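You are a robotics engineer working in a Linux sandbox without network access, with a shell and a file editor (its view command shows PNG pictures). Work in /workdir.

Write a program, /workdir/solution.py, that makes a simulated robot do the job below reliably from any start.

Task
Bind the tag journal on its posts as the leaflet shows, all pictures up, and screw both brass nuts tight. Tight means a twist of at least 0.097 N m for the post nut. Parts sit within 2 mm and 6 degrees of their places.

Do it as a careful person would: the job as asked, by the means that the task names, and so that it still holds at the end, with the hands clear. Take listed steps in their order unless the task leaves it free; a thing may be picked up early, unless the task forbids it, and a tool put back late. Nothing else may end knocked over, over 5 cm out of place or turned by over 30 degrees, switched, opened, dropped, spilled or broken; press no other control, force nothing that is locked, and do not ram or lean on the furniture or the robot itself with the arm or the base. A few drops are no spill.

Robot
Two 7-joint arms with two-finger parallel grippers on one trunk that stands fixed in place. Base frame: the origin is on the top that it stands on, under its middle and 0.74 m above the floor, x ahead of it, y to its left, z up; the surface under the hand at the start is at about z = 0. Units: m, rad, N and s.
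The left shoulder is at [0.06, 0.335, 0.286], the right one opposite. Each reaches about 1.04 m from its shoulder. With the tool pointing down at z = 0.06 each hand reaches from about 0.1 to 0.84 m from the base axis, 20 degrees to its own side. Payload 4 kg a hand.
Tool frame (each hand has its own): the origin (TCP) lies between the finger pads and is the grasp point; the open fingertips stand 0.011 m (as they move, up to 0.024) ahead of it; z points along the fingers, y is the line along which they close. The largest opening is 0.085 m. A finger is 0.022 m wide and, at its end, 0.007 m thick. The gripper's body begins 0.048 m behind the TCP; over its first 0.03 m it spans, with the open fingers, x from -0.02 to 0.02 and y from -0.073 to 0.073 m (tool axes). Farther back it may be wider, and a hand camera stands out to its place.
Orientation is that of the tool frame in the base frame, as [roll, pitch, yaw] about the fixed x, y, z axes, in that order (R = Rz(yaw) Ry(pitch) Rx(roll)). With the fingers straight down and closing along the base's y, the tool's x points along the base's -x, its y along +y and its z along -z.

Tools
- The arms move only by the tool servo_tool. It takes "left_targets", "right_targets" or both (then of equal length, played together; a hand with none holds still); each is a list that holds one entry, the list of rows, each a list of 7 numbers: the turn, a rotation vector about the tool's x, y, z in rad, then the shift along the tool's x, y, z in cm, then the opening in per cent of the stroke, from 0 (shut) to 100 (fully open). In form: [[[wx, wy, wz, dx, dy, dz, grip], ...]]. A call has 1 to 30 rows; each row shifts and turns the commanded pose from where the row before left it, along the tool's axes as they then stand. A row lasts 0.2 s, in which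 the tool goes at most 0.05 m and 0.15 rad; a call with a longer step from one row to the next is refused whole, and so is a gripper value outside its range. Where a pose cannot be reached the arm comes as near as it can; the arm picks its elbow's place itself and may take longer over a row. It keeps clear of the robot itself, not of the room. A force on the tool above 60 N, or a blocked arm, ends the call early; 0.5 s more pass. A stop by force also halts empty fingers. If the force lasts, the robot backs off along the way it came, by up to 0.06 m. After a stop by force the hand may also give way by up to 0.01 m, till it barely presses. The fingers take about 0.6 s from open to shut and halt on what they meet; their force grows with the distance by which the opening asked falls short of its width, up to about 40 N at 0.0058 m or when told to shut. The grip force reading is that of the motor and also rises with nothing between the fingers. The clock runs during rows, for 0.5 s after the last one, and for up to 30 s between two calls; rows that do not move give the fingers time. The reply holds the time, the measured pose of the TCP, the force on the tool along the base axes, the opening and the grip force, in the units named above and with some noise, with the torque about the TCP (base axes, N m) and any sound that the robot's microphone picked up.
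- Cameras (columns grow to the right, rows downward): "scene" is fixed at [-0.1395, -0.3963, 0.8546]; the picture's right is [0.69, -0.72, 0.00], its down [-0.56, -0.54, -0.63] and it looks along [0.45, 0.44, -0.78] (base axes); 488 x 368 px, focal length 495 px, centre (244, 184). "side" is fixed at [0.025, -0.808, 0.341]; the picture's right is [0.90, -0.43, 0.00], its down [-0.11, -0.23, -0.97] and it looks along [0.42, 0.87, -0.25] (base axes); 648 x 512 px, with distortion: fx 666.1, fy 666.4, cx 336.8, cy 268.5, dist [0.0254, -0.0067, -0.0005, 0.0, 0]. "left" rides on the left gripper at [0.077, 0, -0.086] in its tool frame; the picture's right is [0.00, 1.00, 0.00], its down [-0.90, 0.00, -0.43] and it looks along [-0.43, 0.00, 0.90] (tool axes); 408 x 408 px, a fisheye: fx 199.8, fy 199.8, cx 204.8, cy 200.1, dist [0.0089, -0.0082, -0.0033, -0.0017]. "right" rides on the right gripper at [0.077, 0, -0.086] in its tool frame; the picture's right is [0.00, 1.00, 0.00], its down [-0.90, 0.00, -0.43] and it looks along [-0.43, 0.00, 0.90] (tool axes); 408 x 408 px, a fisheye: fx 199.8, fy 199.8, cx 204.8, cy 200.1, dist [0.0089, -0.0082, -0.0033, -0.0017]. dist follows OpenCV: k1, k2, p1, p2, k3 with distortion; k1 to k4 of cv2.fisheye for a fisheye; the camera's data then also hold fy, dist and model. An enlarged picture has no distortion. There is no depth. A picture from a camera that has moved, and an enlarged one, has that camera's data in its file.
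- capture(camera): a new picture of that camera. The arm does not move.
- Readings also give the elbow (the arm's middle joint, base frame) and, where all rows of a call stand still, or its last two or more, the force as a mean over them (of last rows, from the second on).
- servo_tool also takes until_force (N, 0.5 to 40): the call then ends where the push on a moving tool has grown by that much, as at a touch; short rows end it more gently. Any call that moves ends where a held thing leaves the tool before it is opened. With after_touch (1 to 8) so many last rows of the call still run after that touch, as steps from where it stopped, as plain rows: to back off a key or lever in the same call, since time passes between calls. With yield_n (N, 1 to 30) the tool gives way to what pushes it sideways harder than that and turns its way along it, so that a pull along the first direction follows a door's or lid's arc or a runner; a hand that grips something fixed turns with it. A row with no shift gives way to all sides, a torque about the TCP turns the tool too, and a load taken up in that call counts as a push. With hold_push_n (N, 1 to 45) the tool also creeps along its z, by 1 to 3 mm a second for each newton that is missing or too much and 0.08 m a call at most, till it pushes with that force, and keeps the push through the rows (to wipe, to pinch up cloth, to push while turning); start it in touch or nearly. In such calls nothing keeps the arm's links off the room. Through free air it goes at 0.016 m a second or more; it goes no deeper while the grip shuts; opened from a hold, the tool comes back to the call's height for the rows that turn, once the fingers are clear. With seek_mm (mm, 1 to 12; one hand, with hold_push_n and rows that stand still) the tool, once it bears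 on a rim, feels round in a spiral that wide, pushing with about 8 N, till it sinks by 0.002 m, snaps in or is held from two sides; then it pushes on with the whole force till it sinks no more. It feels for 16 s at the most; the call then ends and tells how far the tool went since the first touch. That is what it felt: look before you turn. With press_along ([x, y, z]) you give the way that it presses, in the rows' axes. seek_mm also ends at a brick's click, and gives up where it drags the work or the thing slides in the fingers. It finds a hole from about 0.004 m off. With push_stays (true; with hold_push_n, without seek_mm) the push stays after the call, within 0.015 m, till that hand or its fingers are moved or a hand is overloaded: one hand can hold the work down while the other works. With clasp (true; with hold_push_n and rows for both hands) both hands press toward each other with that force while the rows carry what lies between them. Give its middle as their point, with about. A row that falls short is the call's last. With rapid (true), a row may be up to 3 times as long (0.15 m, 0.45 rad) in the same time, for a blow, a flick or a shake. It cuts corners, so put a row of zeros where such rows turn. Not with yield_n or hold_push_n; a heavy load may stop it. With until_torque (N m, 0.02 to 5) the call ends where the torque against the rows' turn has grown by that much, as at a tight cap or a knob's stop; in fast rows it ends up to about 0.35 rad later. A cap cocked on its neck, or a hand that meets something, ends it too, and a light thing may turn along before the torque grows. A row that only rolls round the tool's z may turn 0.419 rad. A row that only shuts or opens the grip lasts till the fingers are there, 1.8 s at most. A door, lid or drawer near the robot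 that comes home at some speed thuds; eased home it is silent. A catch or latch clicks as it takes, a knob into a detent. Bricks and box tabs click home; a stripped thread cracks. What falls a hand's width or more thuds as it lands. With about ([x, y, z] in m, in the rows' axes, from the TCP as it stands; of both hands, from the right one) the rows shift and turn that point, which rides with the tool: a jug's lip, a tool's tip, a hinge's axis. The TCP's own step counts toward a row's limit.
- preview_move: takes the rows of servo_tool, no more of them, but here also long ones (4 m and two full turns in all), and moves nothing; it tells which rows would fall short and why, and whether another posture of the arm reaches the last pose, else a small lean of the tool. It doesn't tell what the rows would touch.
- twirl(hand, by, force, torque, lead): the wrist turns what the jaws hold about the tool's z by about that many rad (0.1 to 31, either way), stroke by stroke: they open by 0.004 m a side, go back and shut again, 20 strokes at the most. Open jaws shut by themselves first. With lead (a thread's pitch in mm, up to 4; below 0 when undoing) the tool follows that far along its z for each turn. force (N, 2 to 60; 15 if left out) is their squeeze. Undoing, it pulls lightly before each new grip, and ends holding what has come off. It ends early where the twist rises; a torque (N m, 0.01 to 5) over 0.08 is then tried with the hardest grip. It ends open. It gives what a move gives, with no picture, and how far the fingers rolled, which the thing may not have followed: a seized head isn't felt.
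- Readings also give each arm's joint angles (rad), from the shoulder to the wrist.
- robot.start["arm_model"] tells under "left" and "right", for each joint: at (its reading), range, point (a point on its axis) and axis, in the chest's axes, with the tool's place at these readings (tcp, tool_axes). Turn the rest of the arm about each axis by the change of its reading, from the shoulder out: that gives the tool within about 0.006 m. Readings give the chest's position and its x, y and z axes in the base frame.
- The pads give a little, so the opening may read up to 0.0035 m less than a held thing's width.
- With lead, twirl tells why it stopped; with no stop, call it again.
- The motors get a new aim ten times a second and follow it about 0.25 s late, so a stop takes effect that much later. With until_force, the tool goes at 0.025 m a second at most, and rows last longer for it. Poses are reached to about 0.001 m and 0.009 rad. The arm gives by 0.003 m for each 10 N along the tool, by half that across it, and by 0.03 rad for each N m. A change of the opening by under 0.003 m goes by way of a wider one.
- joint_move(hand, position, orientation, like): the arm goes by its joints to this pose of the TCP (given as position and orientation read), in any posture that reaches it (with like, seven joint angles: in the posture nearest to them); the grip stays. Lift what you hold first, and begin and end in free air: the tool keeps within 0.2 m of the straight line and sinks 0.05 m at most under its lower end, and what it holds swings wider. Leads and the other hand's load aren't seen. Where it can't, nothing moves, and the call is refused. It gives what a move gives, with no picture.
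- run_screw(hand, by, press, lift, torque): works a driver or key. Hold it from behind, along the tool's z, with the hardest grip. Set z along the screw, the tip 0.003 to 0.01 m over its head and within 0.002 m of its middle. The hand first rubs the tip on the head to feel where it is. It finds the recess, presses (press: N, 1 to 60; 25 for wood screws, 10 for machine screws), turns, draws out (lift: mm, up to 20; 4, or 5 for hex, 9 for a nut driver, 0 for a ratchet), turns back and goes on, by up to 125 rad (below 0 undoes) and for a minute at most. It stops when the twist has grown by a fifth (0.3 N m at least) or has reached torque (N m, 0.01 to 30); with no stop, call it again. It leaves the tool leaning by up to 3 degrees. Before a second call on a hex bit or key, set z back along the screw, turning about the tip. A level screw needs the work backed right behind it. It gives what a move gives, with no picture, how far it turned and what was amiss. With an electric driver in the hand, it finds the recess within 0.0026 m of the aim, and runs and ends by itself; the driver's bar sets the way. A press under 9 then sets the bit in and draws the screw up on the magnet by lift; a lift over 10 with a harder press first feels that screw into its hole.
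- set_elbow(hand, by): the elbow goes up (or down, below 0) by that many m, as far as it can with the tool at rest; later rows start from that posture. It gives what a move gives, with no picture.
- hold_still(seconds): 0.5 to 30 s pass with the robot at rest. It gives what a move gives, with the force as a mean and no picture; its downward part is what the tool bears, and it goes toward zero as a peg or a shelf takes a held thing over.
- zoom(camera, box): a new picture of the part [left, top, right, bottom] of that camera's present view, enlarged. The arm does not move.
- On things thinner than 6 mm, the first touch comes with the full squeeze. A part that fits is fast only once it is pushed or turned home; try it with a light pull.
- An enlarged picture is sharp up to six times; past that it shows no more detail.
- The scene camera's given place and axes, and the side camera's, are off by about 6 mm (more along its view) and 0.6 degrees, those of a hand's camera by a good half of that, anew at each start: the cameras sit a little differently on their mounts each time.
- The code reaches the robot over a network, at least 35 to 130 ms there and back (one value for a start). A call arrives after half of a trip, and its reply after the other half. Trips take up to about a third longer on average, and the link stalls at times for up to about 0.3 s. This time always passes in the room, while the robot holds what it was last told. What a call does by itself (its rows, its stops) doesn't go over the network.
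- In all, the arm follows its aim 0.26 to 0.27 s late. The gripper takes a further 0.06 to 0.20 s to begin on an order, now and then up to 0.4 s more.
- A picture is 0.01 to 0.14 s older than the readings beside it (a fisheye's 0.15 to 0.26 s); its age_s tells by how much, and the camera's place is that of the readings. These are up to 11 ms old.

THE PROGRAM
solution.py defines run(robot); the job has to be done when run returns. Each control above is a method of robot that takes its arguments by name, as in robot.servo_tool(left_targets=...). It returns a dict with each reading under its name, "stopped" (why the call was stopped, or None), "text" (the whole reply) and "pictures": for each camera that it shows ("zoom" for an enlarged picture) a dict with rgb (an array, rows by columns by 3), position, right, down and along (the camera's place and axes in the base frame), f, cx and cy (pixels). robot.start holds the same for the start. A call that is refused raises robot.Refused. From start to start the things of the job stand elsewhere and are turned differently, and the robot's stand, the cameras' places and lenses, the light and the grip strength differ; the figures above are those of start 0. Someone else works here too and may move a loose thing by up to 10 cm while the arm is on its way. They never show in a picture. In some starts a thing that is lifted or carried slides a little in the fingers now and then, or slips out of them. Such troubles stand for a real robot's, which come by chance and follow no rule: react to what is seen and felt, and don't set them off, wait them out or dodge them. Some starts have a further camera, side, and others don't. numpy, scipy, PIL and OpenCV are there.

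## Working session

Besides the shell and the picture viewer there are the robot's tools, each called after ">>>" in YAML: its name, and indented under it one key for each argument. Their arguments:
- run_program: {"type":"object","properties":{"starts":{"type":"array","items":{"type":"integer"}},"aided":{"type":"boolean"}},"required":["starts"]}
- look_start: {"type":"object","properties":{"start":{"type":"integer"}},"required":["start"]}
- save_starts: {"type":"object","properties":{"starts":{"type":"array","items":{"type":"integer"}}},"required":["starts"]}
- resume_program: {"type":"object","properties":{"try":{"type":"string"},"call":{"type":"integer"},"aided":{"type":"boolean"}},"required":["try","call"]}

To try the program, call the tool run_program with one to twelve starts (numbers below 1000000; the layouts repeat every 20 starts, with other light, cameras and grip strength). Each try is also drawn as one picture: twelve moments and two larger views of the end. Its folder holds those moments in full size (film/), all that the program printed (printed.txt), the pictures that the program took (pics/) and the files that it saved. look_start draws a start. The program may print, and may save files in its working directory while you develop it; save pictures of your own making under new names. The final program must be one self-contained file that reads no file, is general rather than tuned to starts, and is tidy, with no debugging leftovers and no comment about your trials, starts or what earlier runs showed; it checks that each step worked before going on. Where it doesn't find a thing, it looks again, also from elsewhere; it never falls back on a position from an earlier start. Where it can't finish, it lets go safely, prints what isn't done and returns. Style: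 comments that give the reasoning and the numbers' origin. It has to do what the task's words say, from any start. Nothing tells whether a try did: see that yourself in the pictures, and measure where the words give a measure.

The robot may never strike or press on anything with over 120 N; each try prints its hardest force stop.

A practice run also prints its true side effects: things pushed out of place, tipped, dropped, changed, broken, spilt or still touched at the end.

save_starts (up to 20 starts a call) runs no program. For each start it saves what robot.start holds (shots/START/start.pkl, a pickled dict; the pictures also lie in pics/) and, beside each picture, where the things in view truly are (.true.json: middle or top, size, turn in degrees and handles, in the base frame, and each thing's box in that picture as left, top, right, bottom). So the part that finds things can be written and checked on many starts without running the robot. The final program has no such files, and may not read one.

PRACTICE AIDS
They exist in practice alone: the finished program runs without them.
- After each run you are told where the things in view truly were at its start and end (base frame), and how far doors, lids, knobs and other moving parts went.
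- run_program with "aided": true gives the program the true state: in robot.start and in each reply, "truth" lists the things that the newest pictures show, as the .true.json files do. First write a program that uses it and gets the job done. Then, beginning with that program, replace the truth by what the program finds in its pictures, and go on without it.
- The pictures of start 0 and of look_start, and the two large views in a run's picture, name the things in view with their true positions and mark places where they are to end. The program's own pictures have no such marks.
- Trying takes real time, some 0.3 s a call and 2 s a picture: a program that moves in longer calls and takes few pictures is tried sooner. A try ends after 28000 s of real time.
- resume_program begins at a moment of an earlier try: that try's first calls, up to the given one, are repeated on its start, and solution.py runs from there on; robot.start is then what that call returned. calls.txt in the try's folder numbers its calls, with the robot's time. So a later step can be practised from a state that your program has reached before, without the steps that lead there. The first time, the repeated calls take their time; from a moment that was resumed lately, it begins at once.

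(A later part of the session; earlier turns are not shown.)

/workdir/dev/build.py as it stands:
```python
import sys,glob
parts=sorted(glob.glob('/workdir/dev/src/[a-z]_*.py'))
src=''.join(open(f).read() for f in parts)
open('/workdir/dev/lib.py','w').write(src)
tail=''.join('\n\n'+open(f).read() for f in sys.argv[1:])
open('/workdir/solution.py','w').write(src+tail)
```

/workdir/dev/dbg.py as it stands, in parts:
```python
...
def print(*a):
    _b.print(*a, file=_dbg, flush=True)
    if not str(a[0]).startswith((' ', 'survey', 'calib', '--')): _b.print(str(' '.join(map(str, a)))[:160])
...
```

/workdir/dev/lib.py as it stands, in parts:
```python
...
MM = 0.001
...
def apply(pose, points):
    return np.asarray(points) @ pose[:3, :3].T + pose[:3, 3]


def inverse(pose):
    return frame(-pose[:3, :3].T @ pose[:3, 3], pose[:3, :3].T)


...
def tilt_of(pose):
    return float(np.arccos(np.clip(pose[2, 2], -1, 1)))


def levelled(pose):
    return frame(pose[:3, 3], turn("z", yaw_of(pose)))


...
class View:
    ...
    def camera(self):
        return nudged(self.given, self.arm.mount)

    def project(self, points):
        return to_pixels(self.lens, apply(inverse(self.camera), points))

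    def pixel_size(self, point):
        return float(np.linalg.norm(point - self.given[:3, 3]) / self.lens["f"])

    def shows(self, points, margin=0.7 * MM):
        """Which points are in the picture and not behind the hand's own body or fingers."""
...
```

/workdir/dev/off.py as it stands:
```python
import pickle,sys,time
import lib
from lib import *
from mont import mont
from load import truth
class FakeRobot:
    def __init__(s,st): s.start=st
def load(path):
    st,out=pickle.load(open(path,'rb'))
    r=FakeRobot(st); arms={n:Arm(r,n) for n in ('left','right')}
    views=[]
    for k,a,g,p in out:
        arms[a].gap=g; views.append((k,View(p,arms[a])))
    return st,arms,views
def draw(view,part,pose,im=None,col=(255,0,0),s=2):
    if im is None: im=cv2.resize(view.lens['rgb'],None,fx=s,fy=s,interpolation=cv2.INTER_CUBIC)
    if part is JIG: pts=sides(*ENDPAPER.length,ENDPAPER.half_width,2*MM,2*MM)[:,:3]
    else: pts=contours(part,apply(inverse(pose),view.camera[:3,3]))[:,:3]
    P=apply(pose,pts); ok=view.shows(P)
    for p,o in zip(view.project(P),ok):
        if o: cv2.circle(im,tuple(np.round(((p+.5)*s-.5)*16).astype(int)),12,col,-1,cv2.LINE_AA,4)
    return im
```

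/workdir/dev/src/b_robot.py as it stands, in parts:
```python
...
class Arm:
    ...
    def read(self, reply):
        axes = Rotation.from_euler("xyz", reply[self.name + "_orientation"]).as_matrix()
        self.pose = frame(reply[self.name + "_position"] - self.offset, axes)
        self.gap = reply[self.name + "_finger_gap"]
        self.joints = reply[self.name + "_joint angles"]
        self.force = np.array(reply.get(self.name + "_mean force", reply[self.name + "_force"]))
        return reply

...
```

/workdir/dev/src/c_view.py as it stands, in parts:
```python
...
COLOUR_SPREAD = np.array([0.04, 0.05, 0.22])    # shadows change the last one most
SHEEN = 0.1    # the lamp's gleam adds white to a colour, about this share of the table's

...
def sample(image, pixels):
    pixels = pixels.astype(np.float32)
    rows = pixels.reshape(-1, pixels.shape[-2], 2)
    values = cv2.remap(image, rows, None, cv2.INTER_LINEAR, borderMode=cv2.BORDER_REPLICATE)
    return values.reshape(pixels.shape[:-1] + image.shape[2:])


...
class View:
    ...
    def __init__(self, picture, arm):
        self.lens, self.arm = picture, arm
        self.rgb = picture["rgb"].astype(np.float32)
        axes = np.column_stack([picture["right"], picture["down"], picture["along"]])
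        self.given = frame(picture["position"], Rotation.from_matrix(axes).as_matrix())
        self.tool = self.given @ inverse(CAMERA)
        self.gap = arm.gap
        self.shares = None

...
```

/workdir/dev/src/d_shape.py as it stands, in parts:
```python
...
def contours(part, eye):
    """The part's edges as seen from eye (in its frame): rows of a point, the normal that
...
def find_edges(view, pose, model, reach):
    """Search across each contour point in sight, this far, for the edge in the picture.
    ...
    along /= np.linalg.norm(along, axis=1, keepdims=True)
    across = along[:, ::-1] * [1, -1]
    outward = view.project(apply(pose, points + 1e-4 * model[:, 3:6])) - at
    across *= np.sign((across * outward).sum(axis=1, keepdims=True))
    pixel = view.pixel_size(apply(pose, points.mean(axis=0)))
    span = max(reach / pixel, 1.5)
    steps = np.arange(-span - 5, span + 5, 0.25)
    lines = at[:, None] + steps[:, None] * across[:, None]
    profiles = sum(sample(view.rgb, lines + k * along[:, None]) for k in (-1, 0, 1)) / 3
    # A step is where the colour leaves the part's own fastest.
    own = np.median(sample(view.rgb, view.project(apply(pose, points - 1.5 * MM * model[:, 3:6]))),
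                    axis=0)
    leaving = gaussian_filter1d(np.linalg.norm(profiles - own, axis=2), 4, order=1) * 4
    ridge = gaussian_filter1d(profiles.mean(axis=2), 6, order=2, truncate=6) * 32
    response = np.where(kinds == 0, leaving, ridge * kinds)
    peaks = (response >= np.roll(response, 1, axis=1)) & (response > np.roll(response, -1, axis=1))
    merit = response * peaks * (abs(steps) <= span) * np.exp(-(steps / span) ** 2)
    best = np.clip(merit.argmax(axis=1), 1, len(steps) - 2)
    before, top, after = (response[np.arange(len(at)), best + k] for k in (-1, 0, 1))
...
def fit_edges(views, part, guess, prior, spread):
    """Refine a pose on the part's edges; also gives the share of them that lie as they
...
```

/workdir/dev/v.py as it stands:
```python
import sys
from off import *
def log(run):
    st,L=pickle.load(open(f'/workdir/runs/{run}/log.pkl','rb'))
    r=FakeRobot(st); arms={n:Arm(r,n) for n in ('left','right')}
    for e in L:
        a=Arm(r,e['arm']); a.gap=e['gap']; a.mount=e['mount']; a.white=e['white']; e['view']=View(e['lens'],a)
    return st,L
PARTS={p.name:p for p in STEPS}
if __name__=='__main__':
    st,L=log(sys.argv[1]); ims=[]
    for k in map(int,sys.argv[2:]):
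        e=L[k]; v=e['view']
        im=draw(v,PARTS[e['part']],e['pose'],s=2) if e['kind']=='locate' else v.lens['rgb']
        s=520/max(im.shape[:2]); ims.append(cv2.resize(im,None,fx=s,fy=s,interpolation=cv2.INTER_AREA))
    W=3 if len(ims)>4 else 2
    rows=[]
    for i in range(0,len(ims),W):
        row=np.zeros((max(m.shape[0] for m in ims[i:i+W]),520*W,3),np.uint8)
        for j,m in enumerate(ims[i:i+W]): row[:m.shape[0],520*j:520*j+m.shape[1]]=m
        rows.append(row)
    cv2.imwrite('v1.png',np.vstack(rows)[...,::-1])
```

View /workdir/dev/v1.png

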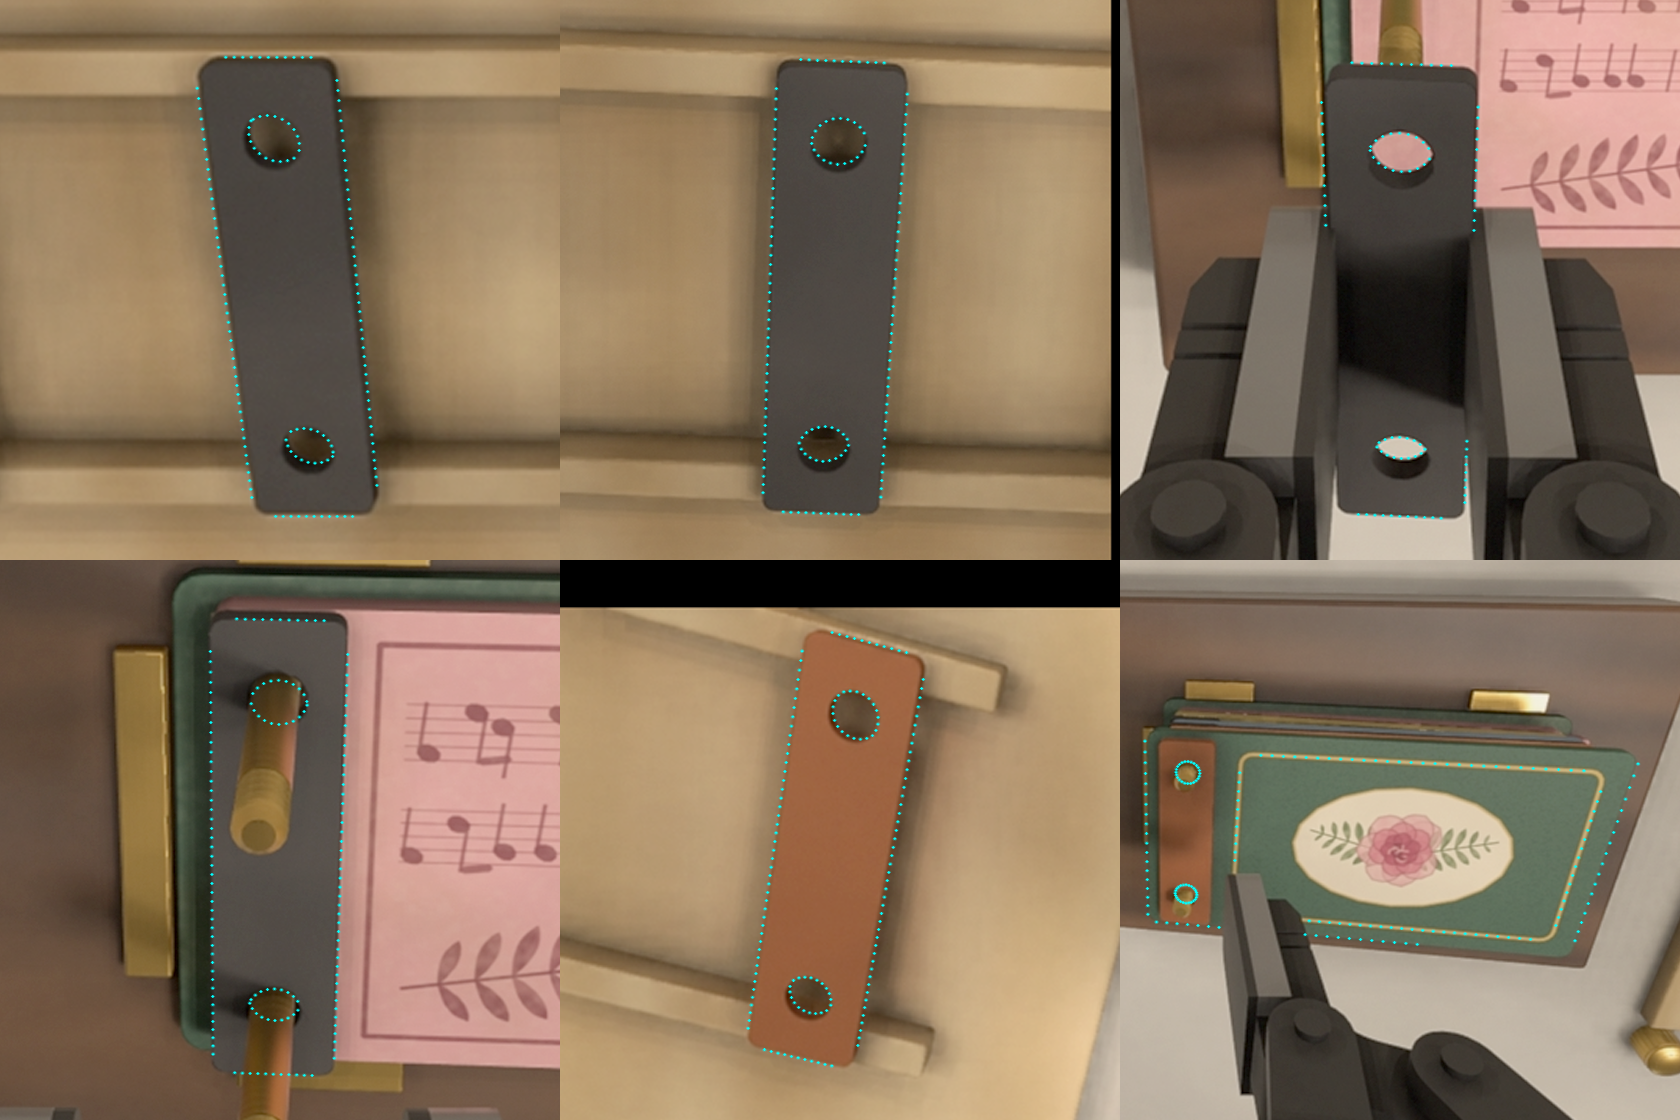

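```bash
cd /workdir/dev; python3 - <<'E'
p='src/d_shape.py'; s=open(p).read()
s=s.replace("profiles = sum(sample(view.rgb, lines","profiles = sum(sample(view.light, lines")
s=s.replace("own = np.median(sample(view.rgb, view","own = np.median(sample(view.light, view")
open(p,'w').write(s)
p='src/c_view.py'; s=open(p).read()
s=s.replace('''        axes = np.column_stack([picture["right"]''','''        self.light = 255 * (self.rgb / 255) ** GAMMA
        axes = np.column_stack([picture["right"]''')
s=s.replace("SHEEN = 0.1 ","GAMMA = 2.2\nSHEEN = 0.1 ")
open(p,'w').write(s)
E
python3 build.py; cat > o15.py <<'E'
from v import *
import collections
def groups(L):
    i=0
    while i<len(L):
        e=L[i]
        if e['kind']!='locate': i+=1; continue
        n=2 if i+1<len(L) and L[i+1]['kind']=='locate' and np.array_equal(L[i+1]['pose'],e['pose']) else 1
        yield i,e,[x['view'] for x in L[i:i+n]]; i+=n
if __name__=='__main__':
  for g in (1,1.6,2.2):
    lib.GAMMA=g; R=collections.defaultdict(list)
    for run in ('020_start1','020_start3','020_start19'):
        st,L=log(run)
        for i,e,vs in groups(L):
            part=PARTS[e['part']]
            if e['q']<.5: continue
            z=e['pose'][2,3]
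            where='lying' if z<.026 else 'hand' if z>.07 else 'stack'
            pose,q=fit_edges(vs,part,e['pose'],e['guess'] if len(vs)==1 else levelled(e['pose']),np.array(e['spread']))
            ref=(.016+part.thickness+(vs[0].arm.name=='right')*.0006-(vs[0].arm.name=='left' and run[-2:]=='t1')*.0012) if where=='lying' else e['guess'][2,3]
            R[(part.name[:5] if not 'page' in part.name else 'page',where,len(vs))].append((q,(pose[2,3]-ref)*1e3,np.degrees(tilt_of(pose))))
    print('gamma',g)
    for k in sorted(R):
        a=np.array(R[k]); print('  ',k,len(a),f'q {a[:,0].mean():.2f} min {a[:,0].min():.2f} dz {a[:,1].mean():.1f} sd {a[:,1].std():.1f} tilt {a[:,2].mean():.1f}')
E
time python3 o15.py
```

```text
gamma 1
   ('front', 'hand', 1) 3 q 0.87 min 0.76 dz 0.0 sd 0.7 tilt 0.4
   ('front', 'lying', 1) 3 q 0.98 min 0.94 dz -0.8 sd 0.7 tilt 0.4
   ('front', 'lying', 2) 3 q 0.79 min 0.69 dz -0.0 sd 0.7 tilt 0.3
   ('front', 'stack', 1) 4 q 0.75 min 0.58 dz -1.0 sd 0.6 tilt 0.5
   ('leath', 'hand', 1) 3 q 0.99 min 0.98 dz -0.4 sd 0.6 tilt 4.6
   ('leath', 'lying', 1) 6 q 0.72 min 0.54 dz -6.1 sd 3.4 tilt 4.3
   ('leath', 'lying', 2) 7 q 0.60 min 0.52 dz 0.1 sd 0.9 tilt 3.7
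   ('leath', 'stack', 1) 1 q 0.75 min 0.75 dz -1.2 sd 0.0 tilt 6.2
   ('page', 'hand', 1) 12 q 0.77 min 0.65 dz 0.1 sd 0.4 tilt 1.1
   ('page', 'lying', 1) 13 q 0.94 min 0.64 dz 0.0 sd 0.5 tilt 0.2
   ('page', 'lying', 2) 13 q 0.84 min 0.61 dz 0.1 sd 0.4 tilt 0.3
   ('page', 'stack', 1) 24 q 0.80 min 0.68 dz -0.3 sd 0.4 tilt 0.3
   ('space', 'hand', 1) 12 q 0.96 min 0.87 dz 0.6 sd 0.9 tilt 1.6
   ('space', 'lying', 1) 14 q 0.77 min 0.71 dz -1.2 sd 5.7 tilt 4.7
   ('space', 'lying', 2) 18 q 0.59 min 0.50 dz -0.0 sd 0.6 tilt 2.2
   ('space', 'stack', 1) 12 q 0.80 min 0.74 dz -2.7 sd 0.4 tilt 1.7
gamma 1.6
   ('front', 'hand', 1) 3 q 0.86 min 0.74 dz -0.0 sd 0.7 tilt 0.4
   ('front', 'lying', 1) 3 q 1.00 min 1.00 dz -0.7 sd 0.7 tilt 0.3
   ('front', 'lying', 2) 3 q 0.84 min 0.80 dz 0.0 sd 0.7 tilt 0.3
   ('front', 'stack', 1) 4 q 0.74 min 0.55 dz -0.8 sd 0.7 tilt 0.5
   ('leath', 'hand', 1) 3 q 0.97 min 0.96 dz -0.7 sd 0.6 tilt 4.6
   ('leath', 'lying', 1) 6 q 0.70 min 0.51 dz -6.6 sd 3.4 tilt 2.5
   ('leath', 'lying', 2) 7 q 0.59 min 0.51 dz 0.2 sd 0.9 tilt 2.1
   ('leath', 'stack', 1) 1 q 0.75 min 0.75 dz -1.5 sd 0.0 tilt 6.5
   ('page', 'hand', 1) 12 q 0.78 min 0.70 dz 0.1 sd 0.4 tilt 1.0
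   ('page', 'lying', 1) 13 q 0.97 min 0.91 dz -0.0 sd 0.5 tilt 0.2
   ('page', 'lying', 2) 13 q 0.87 min 0.62 dz 0.1 sd 0.4 tilt 0.3
   ('page', 'stack', 1) 24 q 0.79 min 0.66 dz -0.3 sd 0.4 tilt 0.3
   ('space', 'hand', 1) 12 q 0.93 min 0.85 dz 1.7 sd 1.5 tilt 2.1
   ('space', 'lying', 1) 14 q 0.77 min 0.72 dz -1.3 sd 5.6 tilt 4.6
   ('space', 'lying', 2) 18 q 0.60 min 0.51 dz -0.0 sd 0.5 tilt 1.5
   ('space', 'stack', 1) 12 q 0.78 min 0.60 dz -1.7 sd 3.1 tilt 2.2
gamma 2.2
   ('front', 'hand', 1) 3 q 0.85 min 0.73 dz -0.0 sd 0.7 tilt 0.4
   ('front', 'lying', 1) 3 q 1.00 min 1.00 dz -0.6 sd 0.7 tilt 0.3
   ('front', 'lying', 2) 3 q 0.85 min 0.80 dz 0.1 sd 0.7 tilt 0.3
   ('front', 'stack', 1) 4 q 0.72 min 0.54 dz -0.8 sd 0.6 tilt 0.6
   ('leath', 'hand', 1) 3 q 0.97 min 0.96 dz -1.0 sd 0.7 tilt 4.6
   ('leath', 'lying', 1) 6 q 0.68 min 0.53 dz -7.2 sd 3.6 tilt 5.4
   ('leath', 'lying', 2) 7 q 0.50 min 0.42 dz 0.2 sd 1.0 tilt 2.3
   ('leath', 'stack', 1) 1 q 0.74 min 0.74 dz -1.8 sd 0.0 tilt 6.9
   ('page', 'hand', 1) 12 q 0.78 min 0.71 dz 0.1 sd 0.4 tilt 1.0
   ('page', 'lying', 1) 13 q 0.98 min 0.94 dz -0.1 sd 0.5 tilt 0.2
   ('page', 'lying', 2) 13 q 0.88 min 0.66 dz 0.0 sd 0.4 tilt 0.3
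   ('page', 'stack', 1) 24 q 0.78 min 0.62 dz -0.4 sd 0.4 tilt 0.4
   ('space', 'hand', 1) 12 q 0.92 min 0.85 dz 1.9 sd 1.6 tilt 2.1
   ('space', 'lying', 1) 14 q 0.76 min 0.70 dz 0.6 sd 5.0 tilt 3.9
   ('space', 'lying', 2) 18 q 0.57 min 0.47 dz 0.1 sd 0.6 tilt 1.5
   ('space', 'stack', 1) 12 q 0.73 min 0.58 dz -1.5 sd 3.1 tilt 2.3
real	0m44.314s
user	0m42.245s
sys	0m1.859s
```

```bash
cd /workdir/dev; cat > o16.py <<'E'
from o15 import *
lib.GAMMA=float(sys.argv[1]); R=collections.defaultdict(list)
for run in ('020_start1','020_start3','020_start19'):
    st,L=log(run)
    for i,e,vs in groups(L):
        part=PARTS[e['part']]; z=e['pose'][2,3]
        if e['q']<.5 or (z<.026 and len(vs)==1) or .026<z<.07: continue
        pose=levelled(e['pose']) if z<.026 else e['pose']
        for v in vs:
            m=contours(part,apply(inverse(pose),v.camera[:3,3])); m=m[v.shows(apply(pose,m[:,:3]))]
            pts,px,ac,f=find_edges(v,pose,m,.9*MM)
            d=((px-v.project(apply(pose,pts)))*ac).sum(1)*v.pixel_size(pose[:3,3])*1e3
            for r,dd,ff in zip(m,d,f):
                hole=np.hypot(r[0],abs(r[1])-.0185)<.0031
                cls='line' if r[6] else 'hole' if hole else ('+x' if r[3]>.5 else '-x' if r[3]<-.5 else 'y')
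                if part.is_strip and cls[-1]=='x': cls='x'
                if cls=='line': cls+=('+x' if r[3]>.5 else '-x' if r[3]<-.5 else 'y')
                R[(part.name[:5] if not 'page' in part.name else 'page','hand' if z>.07 else 'lying',cls,'foot' if r[2]<0 else 'top')].append(dd if ff else np.nan)
for k in sorted(R):
    a=np.array(R[k]); print(k,len(a),f'found {np.isfinite(a).mean():.2f} median {np.nanmedian(a):.2f} mad {np.nanmedian(abs(a-np.nanmedian(a))):.2f}')
E
python3 o16.py 1.5
```

```text
('front', 'hand', '+x', 'top') 19 found 1.00 median 0.16 mad 0.09
('front', 'hand', '-x', 'top') 19 found 1.00 median 0.12 mad 0.03
('front', 'hand', 'hole', 'top') 144 found 0.99 median 0.02 mad 0.06
('front', 'hand', 'line+x', 'top') 16 found 1.00 median -0.32 mad 0.03
('front', 'hand', 'line-x', 'top') 48 found 1.00 median -0.02 mad 0.01
('front', 'hand', 'liney', 'top') 140 found 1.00 median -0.13 mad 0.04
('front', 'hand', 'y', 'top') 137 found 0.96 median 0.13 mad 0.09
('front', 'lying', '+x', 'top') 107 found 1.00 median 0.01 mad 0.10
('front', 'lying', '-x', 'top') 38 found 1.00 median 0.09 mad 0.06
('front', 'lying', 'hole', 'top') 288 found 1.00 median 0.04 mad 0.07
('front', 'lying', 'line+x', 'top') 93 found 1.00 median -0.23 mad 0.06
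('front', 'lying', 'line-x', 'top') 96 found 1.00 median 0.02 mad 0.06
('front', 'lying', 'liney', 'top') 302 found 1.00 median -0.27 mad 0.12
('front', 'lying', 'y', 'top') 297 found 0.99 median 0.05 mad 0.06
('leath', 'hand', 'hole', 'foot') 57 found 1.00 median 0.05 mad 0.02
('leath', 'hand', 'hole', 'top') 52 found 1.00 median 0.07 mad 0.03
('leath', 'hand', 'x', 'foot') 40 found 1.00 median -0.04 mad 0.03
('leath', 'hand', 'x', 'top') 56 found 1.00 median -0.04 mad 0.02
('leath', 'hand', 'y', 'foot') 33 found 1.00 median 0.01 mad 0.02
('leath', 'hand', 'y', 'top') 33 found 1.00 median 0.03 mad 0.01
('leath', 'lying', 'hole', 'foot') 294 found 0.82 median -0.46 mad 0.23
('leath', 'lying', 'hole', 'top') 278 found 1.00 median -0.08 mad 0.15
('leath', 'lying', 'x', 'foot') 304 found 1.00 median -0.58 mad 0.09
('leath', 'lying', 'x', 'top') 945 found 1.00 median -0.05 mad 0.09
('leath', 'lying', 'y', 'foot') 154 found 1.00 median -0.12 mad 0.12
('leath', 'lying', 'y', 'top') 150 found 0.99 median -0.27 mad 0.19
('page', 'hand', '+x', 'top') 90 found 0.76 median 0.25 mad 0.16
('page', 'hand', '-x', 'top') 162 found 0.67 median 0.11 mad 0.09
('page', 'hand', 'hole', 'top') 576 found 0.92 median 0.12 mad 0.07
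('page', 'hand', 'line+x', 'top') 135 found 1.00 median -0.02 mad 0.04
('page', 'hand', 'line-x', 'top') 180 found 1.00 median 0.01 mad 0.02
('page', 'hand', 'liney', 'top') 624 found 1.00 median -0.15 mad 0.09
('page', 'hand', 'y', 'top') 596 found 0.96 median 0.08 mad 0.06
('page', 'lying', '+x', 'top') 298 found 0.87 median 0.24 mad 0.19
('page', 'lying', '-x', 'top') 342 found 1.00 median 0.01 mad 0.08
('page', 'lying', 'hole', 'top') 1248 found 1.00 median 0.16 mad 0.07
('page', 'lying', 'line+x', 'top') 388 found 1.00 median -0.04 mad 0.13
('page', 'lying', 'line-x', 'top') 390 found 1.00 median 0.00 mad 0.07
('page', 'lying', 'liney', 'top') 1394 found 1.00 median -0.11 mad 0.07
('page', 'lying', 'y', 'top') 1336 found 1.00 median 0.04 mad 0.07
('space', 'hand', 'hole', 'foot') 227 found 1.00 median 0.05 mad 0.04
('space', 'hand', 'hole', 'top') 212 found 1.00 median 0.06 mad 0.03
('space', 'hand', 'x', 'foot') 16 found 1.00 median 0.02 mad 0.01
('space', 'hand', 'x', 'top') 373 found 1.00 median 0.01 mad 0.04
('space', 'hand', 'y', 'foot') 132 found 0.99 median 0.00 mad 0.02
('space', 'hand', 'y', 'top') 132 found 1.00 median 0.02 mad 0.01
('space', 'lying', 'hole', 'foot') 752 found 0.52 median -0.51 mad 0.25
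('space', 'lying', 'hole', 'top') 713 found 0.99 median -0.04 mad 0.11
('space', 'lying', 'x', 'foot') 810 found 0.91 median 0.19 mad 0.11
('space', 'lying', 'x', 'top') 2430 found 1.00 median 0.04 mad 0.06
('space', 'lying', 'y', 'foot') 396 found 1.00 median -0.01 mad 0.04
('space', 'lying', 'y', 'top') 396 found 1.00 median 0.02 mad 0.06
```

```bash
cd /workdir/dev; ls; ls src; wc -l src/*; cat build.py; cat src/a_head.py src/b_robot.py
```

```text
base.py
build.py
cam.py
col.py
colrows.pkl
dbg.py
edge0.py
lib.py
load.py
m1.png
m1.py
m2.png
m2.py
m3.py
mont.py
o1.py
o10.py
o11.py
o12.py
o13.py
o14.py
o15.py
o16.py
o2.py
o3.py
o4.py
o5.py
o6.py
o7.py
o8.py
o9.py
off.py
src
t_arm.py
t_dbg.py
t_jig.py
t_stack.py
t_survey.py
v.py
v1.png
v2.png
a_head.py
b_robot.py
c_view.py
d_shape.py
f_bench.py
g_stack.py
  102 src/a_head.py
  226 src/b_robot.py
  123 src/c_view.py
  277 src/d_shape.py
  162 src/f_bench.py
  156 src/g_stack.py
 1046 total
import sys,glob
parts=sorted(glob.glob('/workdir/dev/src/[a-z]_*.py'))
src=''.join(open(f).read() for f in parts)
open('/workdir/dev/lib.py','w').write(src)
tail=''.join('\n\n'+open(f).read() for f in sys.argv[1:])
open('/workdir/solution.py','w').write(src+tail)
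"""Bind the tag journal: stack its parts on the two posts and screw the cap nuts tight.

Everything is found with the two hand cameras. Each of them is first calibrated on the
back cover, because a hole leaves only 0.5 mm round its post. Every part is then looked
at before it is gripped, again in the fingers over the posts, and once more on the stack.
Units are m, rad and N; a pose is a 4 x 4 matrix in the base frame.
"""
from dataclasses import dataclass

import cv2
import numpy as np
from scipy.ndimage import gaussian_filter1d
from scipy.optimize import least_squares
from scipy.spatial.transform import Rotation

MM = 0.001
UP = np.array([0.0, 0.0, 1.0])


class Trouble(Exception):
    """A step did not work; whoever catches this looks again and decides what follows."""


# ------------------------------------------------------------------------------ geometry

def frame(position=(0, 0, 0), axes=np.eye(3)):
    pose = np.eye(4)
    pose[:3, :3], pose[:3, 3] = axes, position
    return pose


def turn(axis, angle):
    return Rotation.from_euler(axis, angle).as_matrix()


def apply(pose, points):
    return np.asarray(points) @ pose[:3, :3].T + pose[:3, 3]


def inverse(pose):
    return frame(-pose[:3, :3].T @ pose[:3, 3], pose[:3, :3].T)


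def shifted(pose, by):
    return frame(pose[:3, 3] + by, pose[:3, :3])


def nudged(pose, change):
    """The pose after a shift (first three numbers) and a turn, both along its own axes."""
    return pose @ frame(change[:3], Rotation.from_rotvec(change[3:6]).as_matrix())


def turn_between(a, b):
    return Rotation.from_matrix(a[:3, :3].T @ b[:3, :3]).as_rotvec()


def distance(a, b):
    return float(np.linalg.norm(a[:3, 3] - b[:3, 3]))


def wrapped(angle):
    return (angle + np.pi) % (2 * np.pi) - np.pi


def yaw_of(pose):
    return float(np.arctan2(pose[1, 0], pose[0, 0]))


def tilt_of(pose):
    return float(np.arccos(np.clip(pose[2, 2], -1, 1)))


def levelled(pose):
    return frame(pose[:3, 3], turn("z", yaw_of(pose)))


def hand_axes(heading, lean=0.0):
    """Fingers down, camera toward the heading; a lean above 0 swings the camera upward."""
    return turn("z", heading) @ np.diag([1.0, -1.0, -1.0]) @ turn("y", lean)


def between(start, goal, share, spin=0.0):
    """The pose that share of the way from start to goal, turning by spin about the vertical."""
    rest = turn_between(frame(axes=turn("z", spin)) @ start, goal)
    return frame((1 - share) * start[:3, 3] + share * goal[:3, 3],
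                 turn("z", share * spin) @ start[:3, :3]
                 @ Rotation.from_rotvec(share * rest).as_matrix())


def line(start, goal, step, spin=0.0):
    """Poses from start to goal, at most step and 0.13 rad apart. They begin and end slowly:
    after a sudden stop the arm rests up to 3 mm off, after a gentle one under 1 mm."""
    angle = abs(spin) + np.linalg.norm(turn_between(frame(axes=turn("z", spin)) @ start, goal))
    count = int(np.pi / 2 * max(distance(start, goal) / step, angle / 0.13)) + 3
    return [between(start, goal, (1 - np.cos(np.pi * (k + 1) / count)) / 2, spin)
            for k in range(count)]


def box_distance(points, low, high):
    return np.linalg.norm(np.maximum(np.maximum(low - points, points - high), 0), axis=-1)


# ----------------------------------------------------------------------------- the robot

# Link lengths and the shoulder's place, from the arm model in robot.start.
SHOULDER = np.array([0.06, 0.335, 0.286])
UPPER_ARM, FOREARM, WRIST_TO_TCP = 0.421, 0.314, 0.3095
# The elbow's stop and the stretched arm keep the wrist 0.235 to 0.735 m from the shoulder.
REACH = (0.245, 0.715)
WRIST_BEND = 1.95            # joint 6 stops at 2.04
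WRIST_ROLL = 2.55            # joint 7 stops at 3.05; the elbow's place is worth up to 0.5
STROKE = 0.085
FINGER_HALF_WIDTH = 0.011
CAMERA = frame([0.0768, 0.0, -0.086],
               turn("y", -0.4447) @ turn("z", np.pi / 2))    # in the tool frame, as given
# Balls (x, y, z, radius in the tool frame) round knuckles, body, camera, boxes and wrist.
HAND_BALLS = np.array([
    [0, 0.05, -0.05, 0.023], [0, -0.05, -0.05, 0.023], [0, 0, -0.1, 0.04],
    [0.083, 0, -0.098, 0.025], [-0.05, 0, -0.095, 0.032], [0.06, 0.025, -0.155, 0.033],
    [0.06, -0.025, -0.155, 0.033], [0, 0, -0.16, 0.046], [0, 0, -0.21, 0.046],
    [0, 0, -0.26, 0.046], [0, 0, -0.31, 0.05]])
TRAVEL_HEIGHT = 0.118        # TCP height at which the fingertips clear a nut on its post


def finger_length(gap):
    """How far the fingertips stand ahead of the TCP: they swing on 57 mm links (fitted to
    touches on the table; it gives the stated 0.011 m when open and 0.024 m when shut)."""
    return float(np.sqrt(0.05715 ** 2 - (gap / 2 - 0.005) ** 2) - 0.0325)


def raised(pose):
    return shifted(pose, UP * max(TRAVEL_HEIGHT - pose[2, 3], 0))


class Arm:
    """One arm: moves in absolute poses, its readings, and pictures from its camera."""

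    def __init__(self, robot, name):
        self.robot, self.name = robot, name
        self.side = 1 if name == "left" else -1
        self.shoulder = SHOULDER * [1, self.side, 1]
        self.lens = robot.start["pictures"][name]
        self.mount = np.zeros(6)     # how the camera truly sits, against its given place
        self.jig = None              # the posts as this arm's own readings place them
        self.lane = (0.2, 0.38)      # the range of x that is free for going sideways
        self.parked = False
        self.picked_at = None        # where the thing in the fingers was taken from
        self.opening = 100.0
        self.gap = STROKE
        first = View(self.lens, self)
        self.white = table_colour(first)
        # TCP readings and camera places differ by a fixed half millimetre or so; all
        # poses here are in the camera's terms.
        self.offset = robot.start[name + "_position"] - first.tool[:3, 3]
        self.read(robot.start)
        self.aim = self.pose.copy()  # the commanded pose, from which the next row starts

    def read(self, reply):
        axes = Rotation.from_euler("xyz", reply[self.name + "_orientation"]).as_matrix()
        self.pose = frame(reply[self.name + "_position"] - self.offset, axes)
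        self.gap = reply[self.name + "_finger_gap"]
        self.joints = reply[self.name + "_joint angles"]
        self.force = np.array(reply.get(self.name + "_mean force", reply[self.name + "_force"]))
        return reply

    def posture(self, pose):
        """The wrist's place, bend and roll at a pose, with the elbow upward."""
        wrist = pose[:3, 3] - WRIST_TO_TCP * pose[:3, 2]
        span = np.linalg.norm(wrist - self.shoulder)
        out = (wrist - self.shoulder) / span
        rise = UP - out * out[2]
        ahead = (UPPER_ARM ** 2 - FOREARM ** 2 + span ** 2) / (2 * span)
        height = np.sqrt(max(UPPER_ARM ** 2 - ahead ** 2, 0))
        elbow = self.shoulder + out * ahead + rise / np.linalg.norm(rise) * height
        bend = np.arccos(np.clip(pose[:3, 2] @ (wrist - elbow) / FOREARM, -1, 1))
        across = pose[:3, :3].T @ np.cross(UP, out)
        return wrist, bend, -np.arctan2(across[0], -across[1])

    def reaches(self, pose):
        wrist, bend, roll = self.posture(pose)
        return (REACH[0] < np.linalg.norm(wrist - self.shoulder) < REACH[1]
                and bend < WRIST_BEND and abs(roll) < WRIST_ROLL)

    def within_reach(self, pose):
        """The pose, pushed outward if it lies too near the shoulder for the elbow's stop."""
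        out = self.posture(pose)[0] - self.shoulder
        lack = np.sqrt(max(REACH[0] ** 2 - out[2] ** 2, 0)) / np.hypot(*out[:2]) - 1
        return shifted(pose, out * [1, 1, 0] * max(lack, 0))

    def follow(self, path, **options):
        """Run through the poses, a row each. Returns why the arm stopped early, or None."""
        rows = [[*map(float, turn_between(a, b)), *map(float, (inverse(a) @ b)[:3, 3] * 100),
                 self.opening] for a, b in zip([self.aim] + path, path)]
        self.parked = False
        for first in range(0, len(rows), 30):
            targets = {self.name + "_targets": [rows[first:first + 30]]}
            stopped = self.read(self.robot.servo_tool(**targets, **options))["stopped"]
            if stopped:
                self.take_up_aim(path[-1])
                return stopped
        self.aim = path[-1].copy()
        return None

    def take_up_aim(self, goal):
        """After a stop the commanded pose lies on the way, as far along as the tool got."""
        way = (goal - self.aim)[:3, 3] / max(distance(goal, self.aim), 1e-9)
        on_line = shifted(self.aim, way * (way @ (self.pose - self.aim)[:3, 3]))
        self.aim = on_line if self.is_at(on_line) else self.pose.copy()

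    def is_at(self, pose):
        return (distance(self.pose, pose) < 2.5 * MM
                and np.linalg.norm(turn_between(self.pose, pose)) < 0.02)

    def arrive(self, path):
        """Follow a path through free air and rest, so that a picture, which is 0.2 s old,
        agrees with the camera's place."""
        goal = path[-1]
        for _ in range(3):
            stopped = self.follow(path + [goal] * 3)
            if stopped:
                raise Trouble(f"the {self.name} arm stopped: {stopped}")
            if self.is_at(goal):
                # The commanded pose cannot be read, and the joints move in steps worth up
                # to 1 mm, so each rest corrects only a share of the estimate.
                self.aim = between(self.aim, self.pose, 0.25)
                return
            self.aim = self.pose.copy()
            path = line(self.aim, goal, 0.01)
        raise Trouble(f"the {self.name} arm fell short of its goal")

    def move(self, goal, step=0.015):
        self.arrive(line(self.aim, goal, step))

    def feel(self, goal, force, step=2 * MM):
        """Go straight toward a pose until a touch; returns why it stopped early, or None."""
        count = int(distance(self.aim, goal) / step) + 1
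        return self.follow([between(self.aim, goal, (k + 1) / count) for k in range(count)],
                           until_force=force)

    def wiggle(self, sway):
        """Sway to and fro three times while bearing down with some 1 to 4 N."""
        self.follow([shifted(self.aim, sway * np.sin(k * np.pi / 4) - UP * (0.5 + k / 20) * MM)
                     for k in range(1, 25)])

    def travel(self, goal):
        """Go up, into the free lane, along it, out and down to a pose, turning in the lane
        the way that the wrist has room for."""
        def in_lane(pose):
            return shifted(raised(pose), [np.clip(pose[0, 3], *self.lane) - pose[0, 3], 0, 0])

        spin = wrapped(np.arctan2(goal[1, 1], goal[0, 1])
                       - np.arctan2(self.aim[1, 1], self.aim[0, 1]))
        ways = [[self.within_reach(pose) for pose in line(in_lane(self.aim), in_lane(goal), 0.04, angle)]
                for angle in (spin, spin - np.copysign(2 * np.pi, spin))]
        along = min(ways, key=self.roll_needed)
        if distance(self.aim, shifted(goal, UP * (self.aim - goal)[2, 3])) < 0.03 and abs(spin) < 0.3:
            along = []      # nearly straight above or below: no need for the lane
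        stops = [self.aim, raised(self.aim)] + along + [raised(goal), goal]
        path = []
        for a, b in zip(stops, stops[1:]):
            if distance(a, b) > 0.1 * MM or np.linalg.norm(turn_between(a, b)) > 0.001:
                short = distance(a, b) < 0.045 and np.linalg.norm(turn_between(a, b)) < 0.14
                path += [b] if short and any(b is pose for pose in along[1:]) else line(a, b, 0.03)
        self.arrive(path + [goal])

    def roll_needed(self, path):
        rolls = np.unwrap([self.posture(pose)[2] for pose in [self.aim] + path])
        turns = round((self.side * self.joints[6] - rolls[0]) / (2 * np.pi))
        return abs(rolls[-1] + 2 * np.pi * turns)

    def park(self):
        """Wait high up and to the side. There, well above everything, a move by the joints
        also brings the elbow back on top, from which it strays as the arm works."""
        if self.parked:
            return
        goal = frame([0.38, 0.48 * self.side, 0.34], hand_axes(0.0))
        self.travel(goal)
        if abs(self.joints[2]) > 0.4 or self.joints[1] < 0:
            self.read(self.robot.joint_move(
                hand=self.name, position=list(map(float, goal[:3, 3] + self.offset)),
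                orientation=[np.pi, 0.0, 0.0], like=[-0.43, 0.15, 0.0, 1.5, 0.0, 1.5, 0.43]))
            self.aim = goal
        self.parked = True

    def set_gap(self, gap):
        self.opening = float(np.clip(gap / STROKE * 100, 0, 100))
        self.follow([self.aim] * 3)

    def holds(self, width):
        """The pads give, so the opening reads up to 3.5 mm less than a held thing's width."""
        return width - 4.5 * MM < self.gap < width + 1.5 * MM

    def pick_up(self, goal, width):
        """Feel down to a grip pose and shut the fingers on something of this width."""
        growth = finger_length(width) - finger_length(self.gap)    # fingers lengthen as they shut
        self.move(shifted(goal, UP * 0.012), 0.025)
        if self.feel(shifted(goal, goal[:3, 2] * growth), 3):
            goal = shifted(self.aim, -goal[:3, 2] * growth)        # they are to brush the surface
        self.follow([goal] * 2)
        self.set_gap(0)
        if not self.holds(width):
            self.set_gap(max(width, self.gap) + 0.012)
            raise Trouble("the fingers missed")
        self.picked_at = goal

    def release(self):
        self.set_gap(self.gap + 0.010)
        self.picked_at = None
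        self.move(raised(self.aim))

    def put_down(self, goal):
        self.travel(shifted(goal, UP * 0.015))
        self.feel(shifted(goal, -UP * 0.02), 3)
        self.release()

    def zoom(self, points):
        """An enlarged picture that just holds these points."""
        height, width = self.lens["rgb"].shape[:2]
        camera = nudged(self.pose @ CAMERA, self.mount)
        pixels = to_pixels(self.lens, apply(inverse(camera), points))
        low, high = pixels.min(axis=0), pixels.max(axis=0)
        half = np.maximum((high - low) / 2, width / 12)     # past six times it shows no more
        box = np.clip(np.r_[(low + high) / 2 - half, (low + high) / 2 + half],
                      [0, 0, 20, 20], [width - 20, height - 20, width, height])
        reply = self.robot.zoom(camera=self.name, box=[int(round(v)) for v in box])
        return View(reply["pictures"]["zoom"], self)
```

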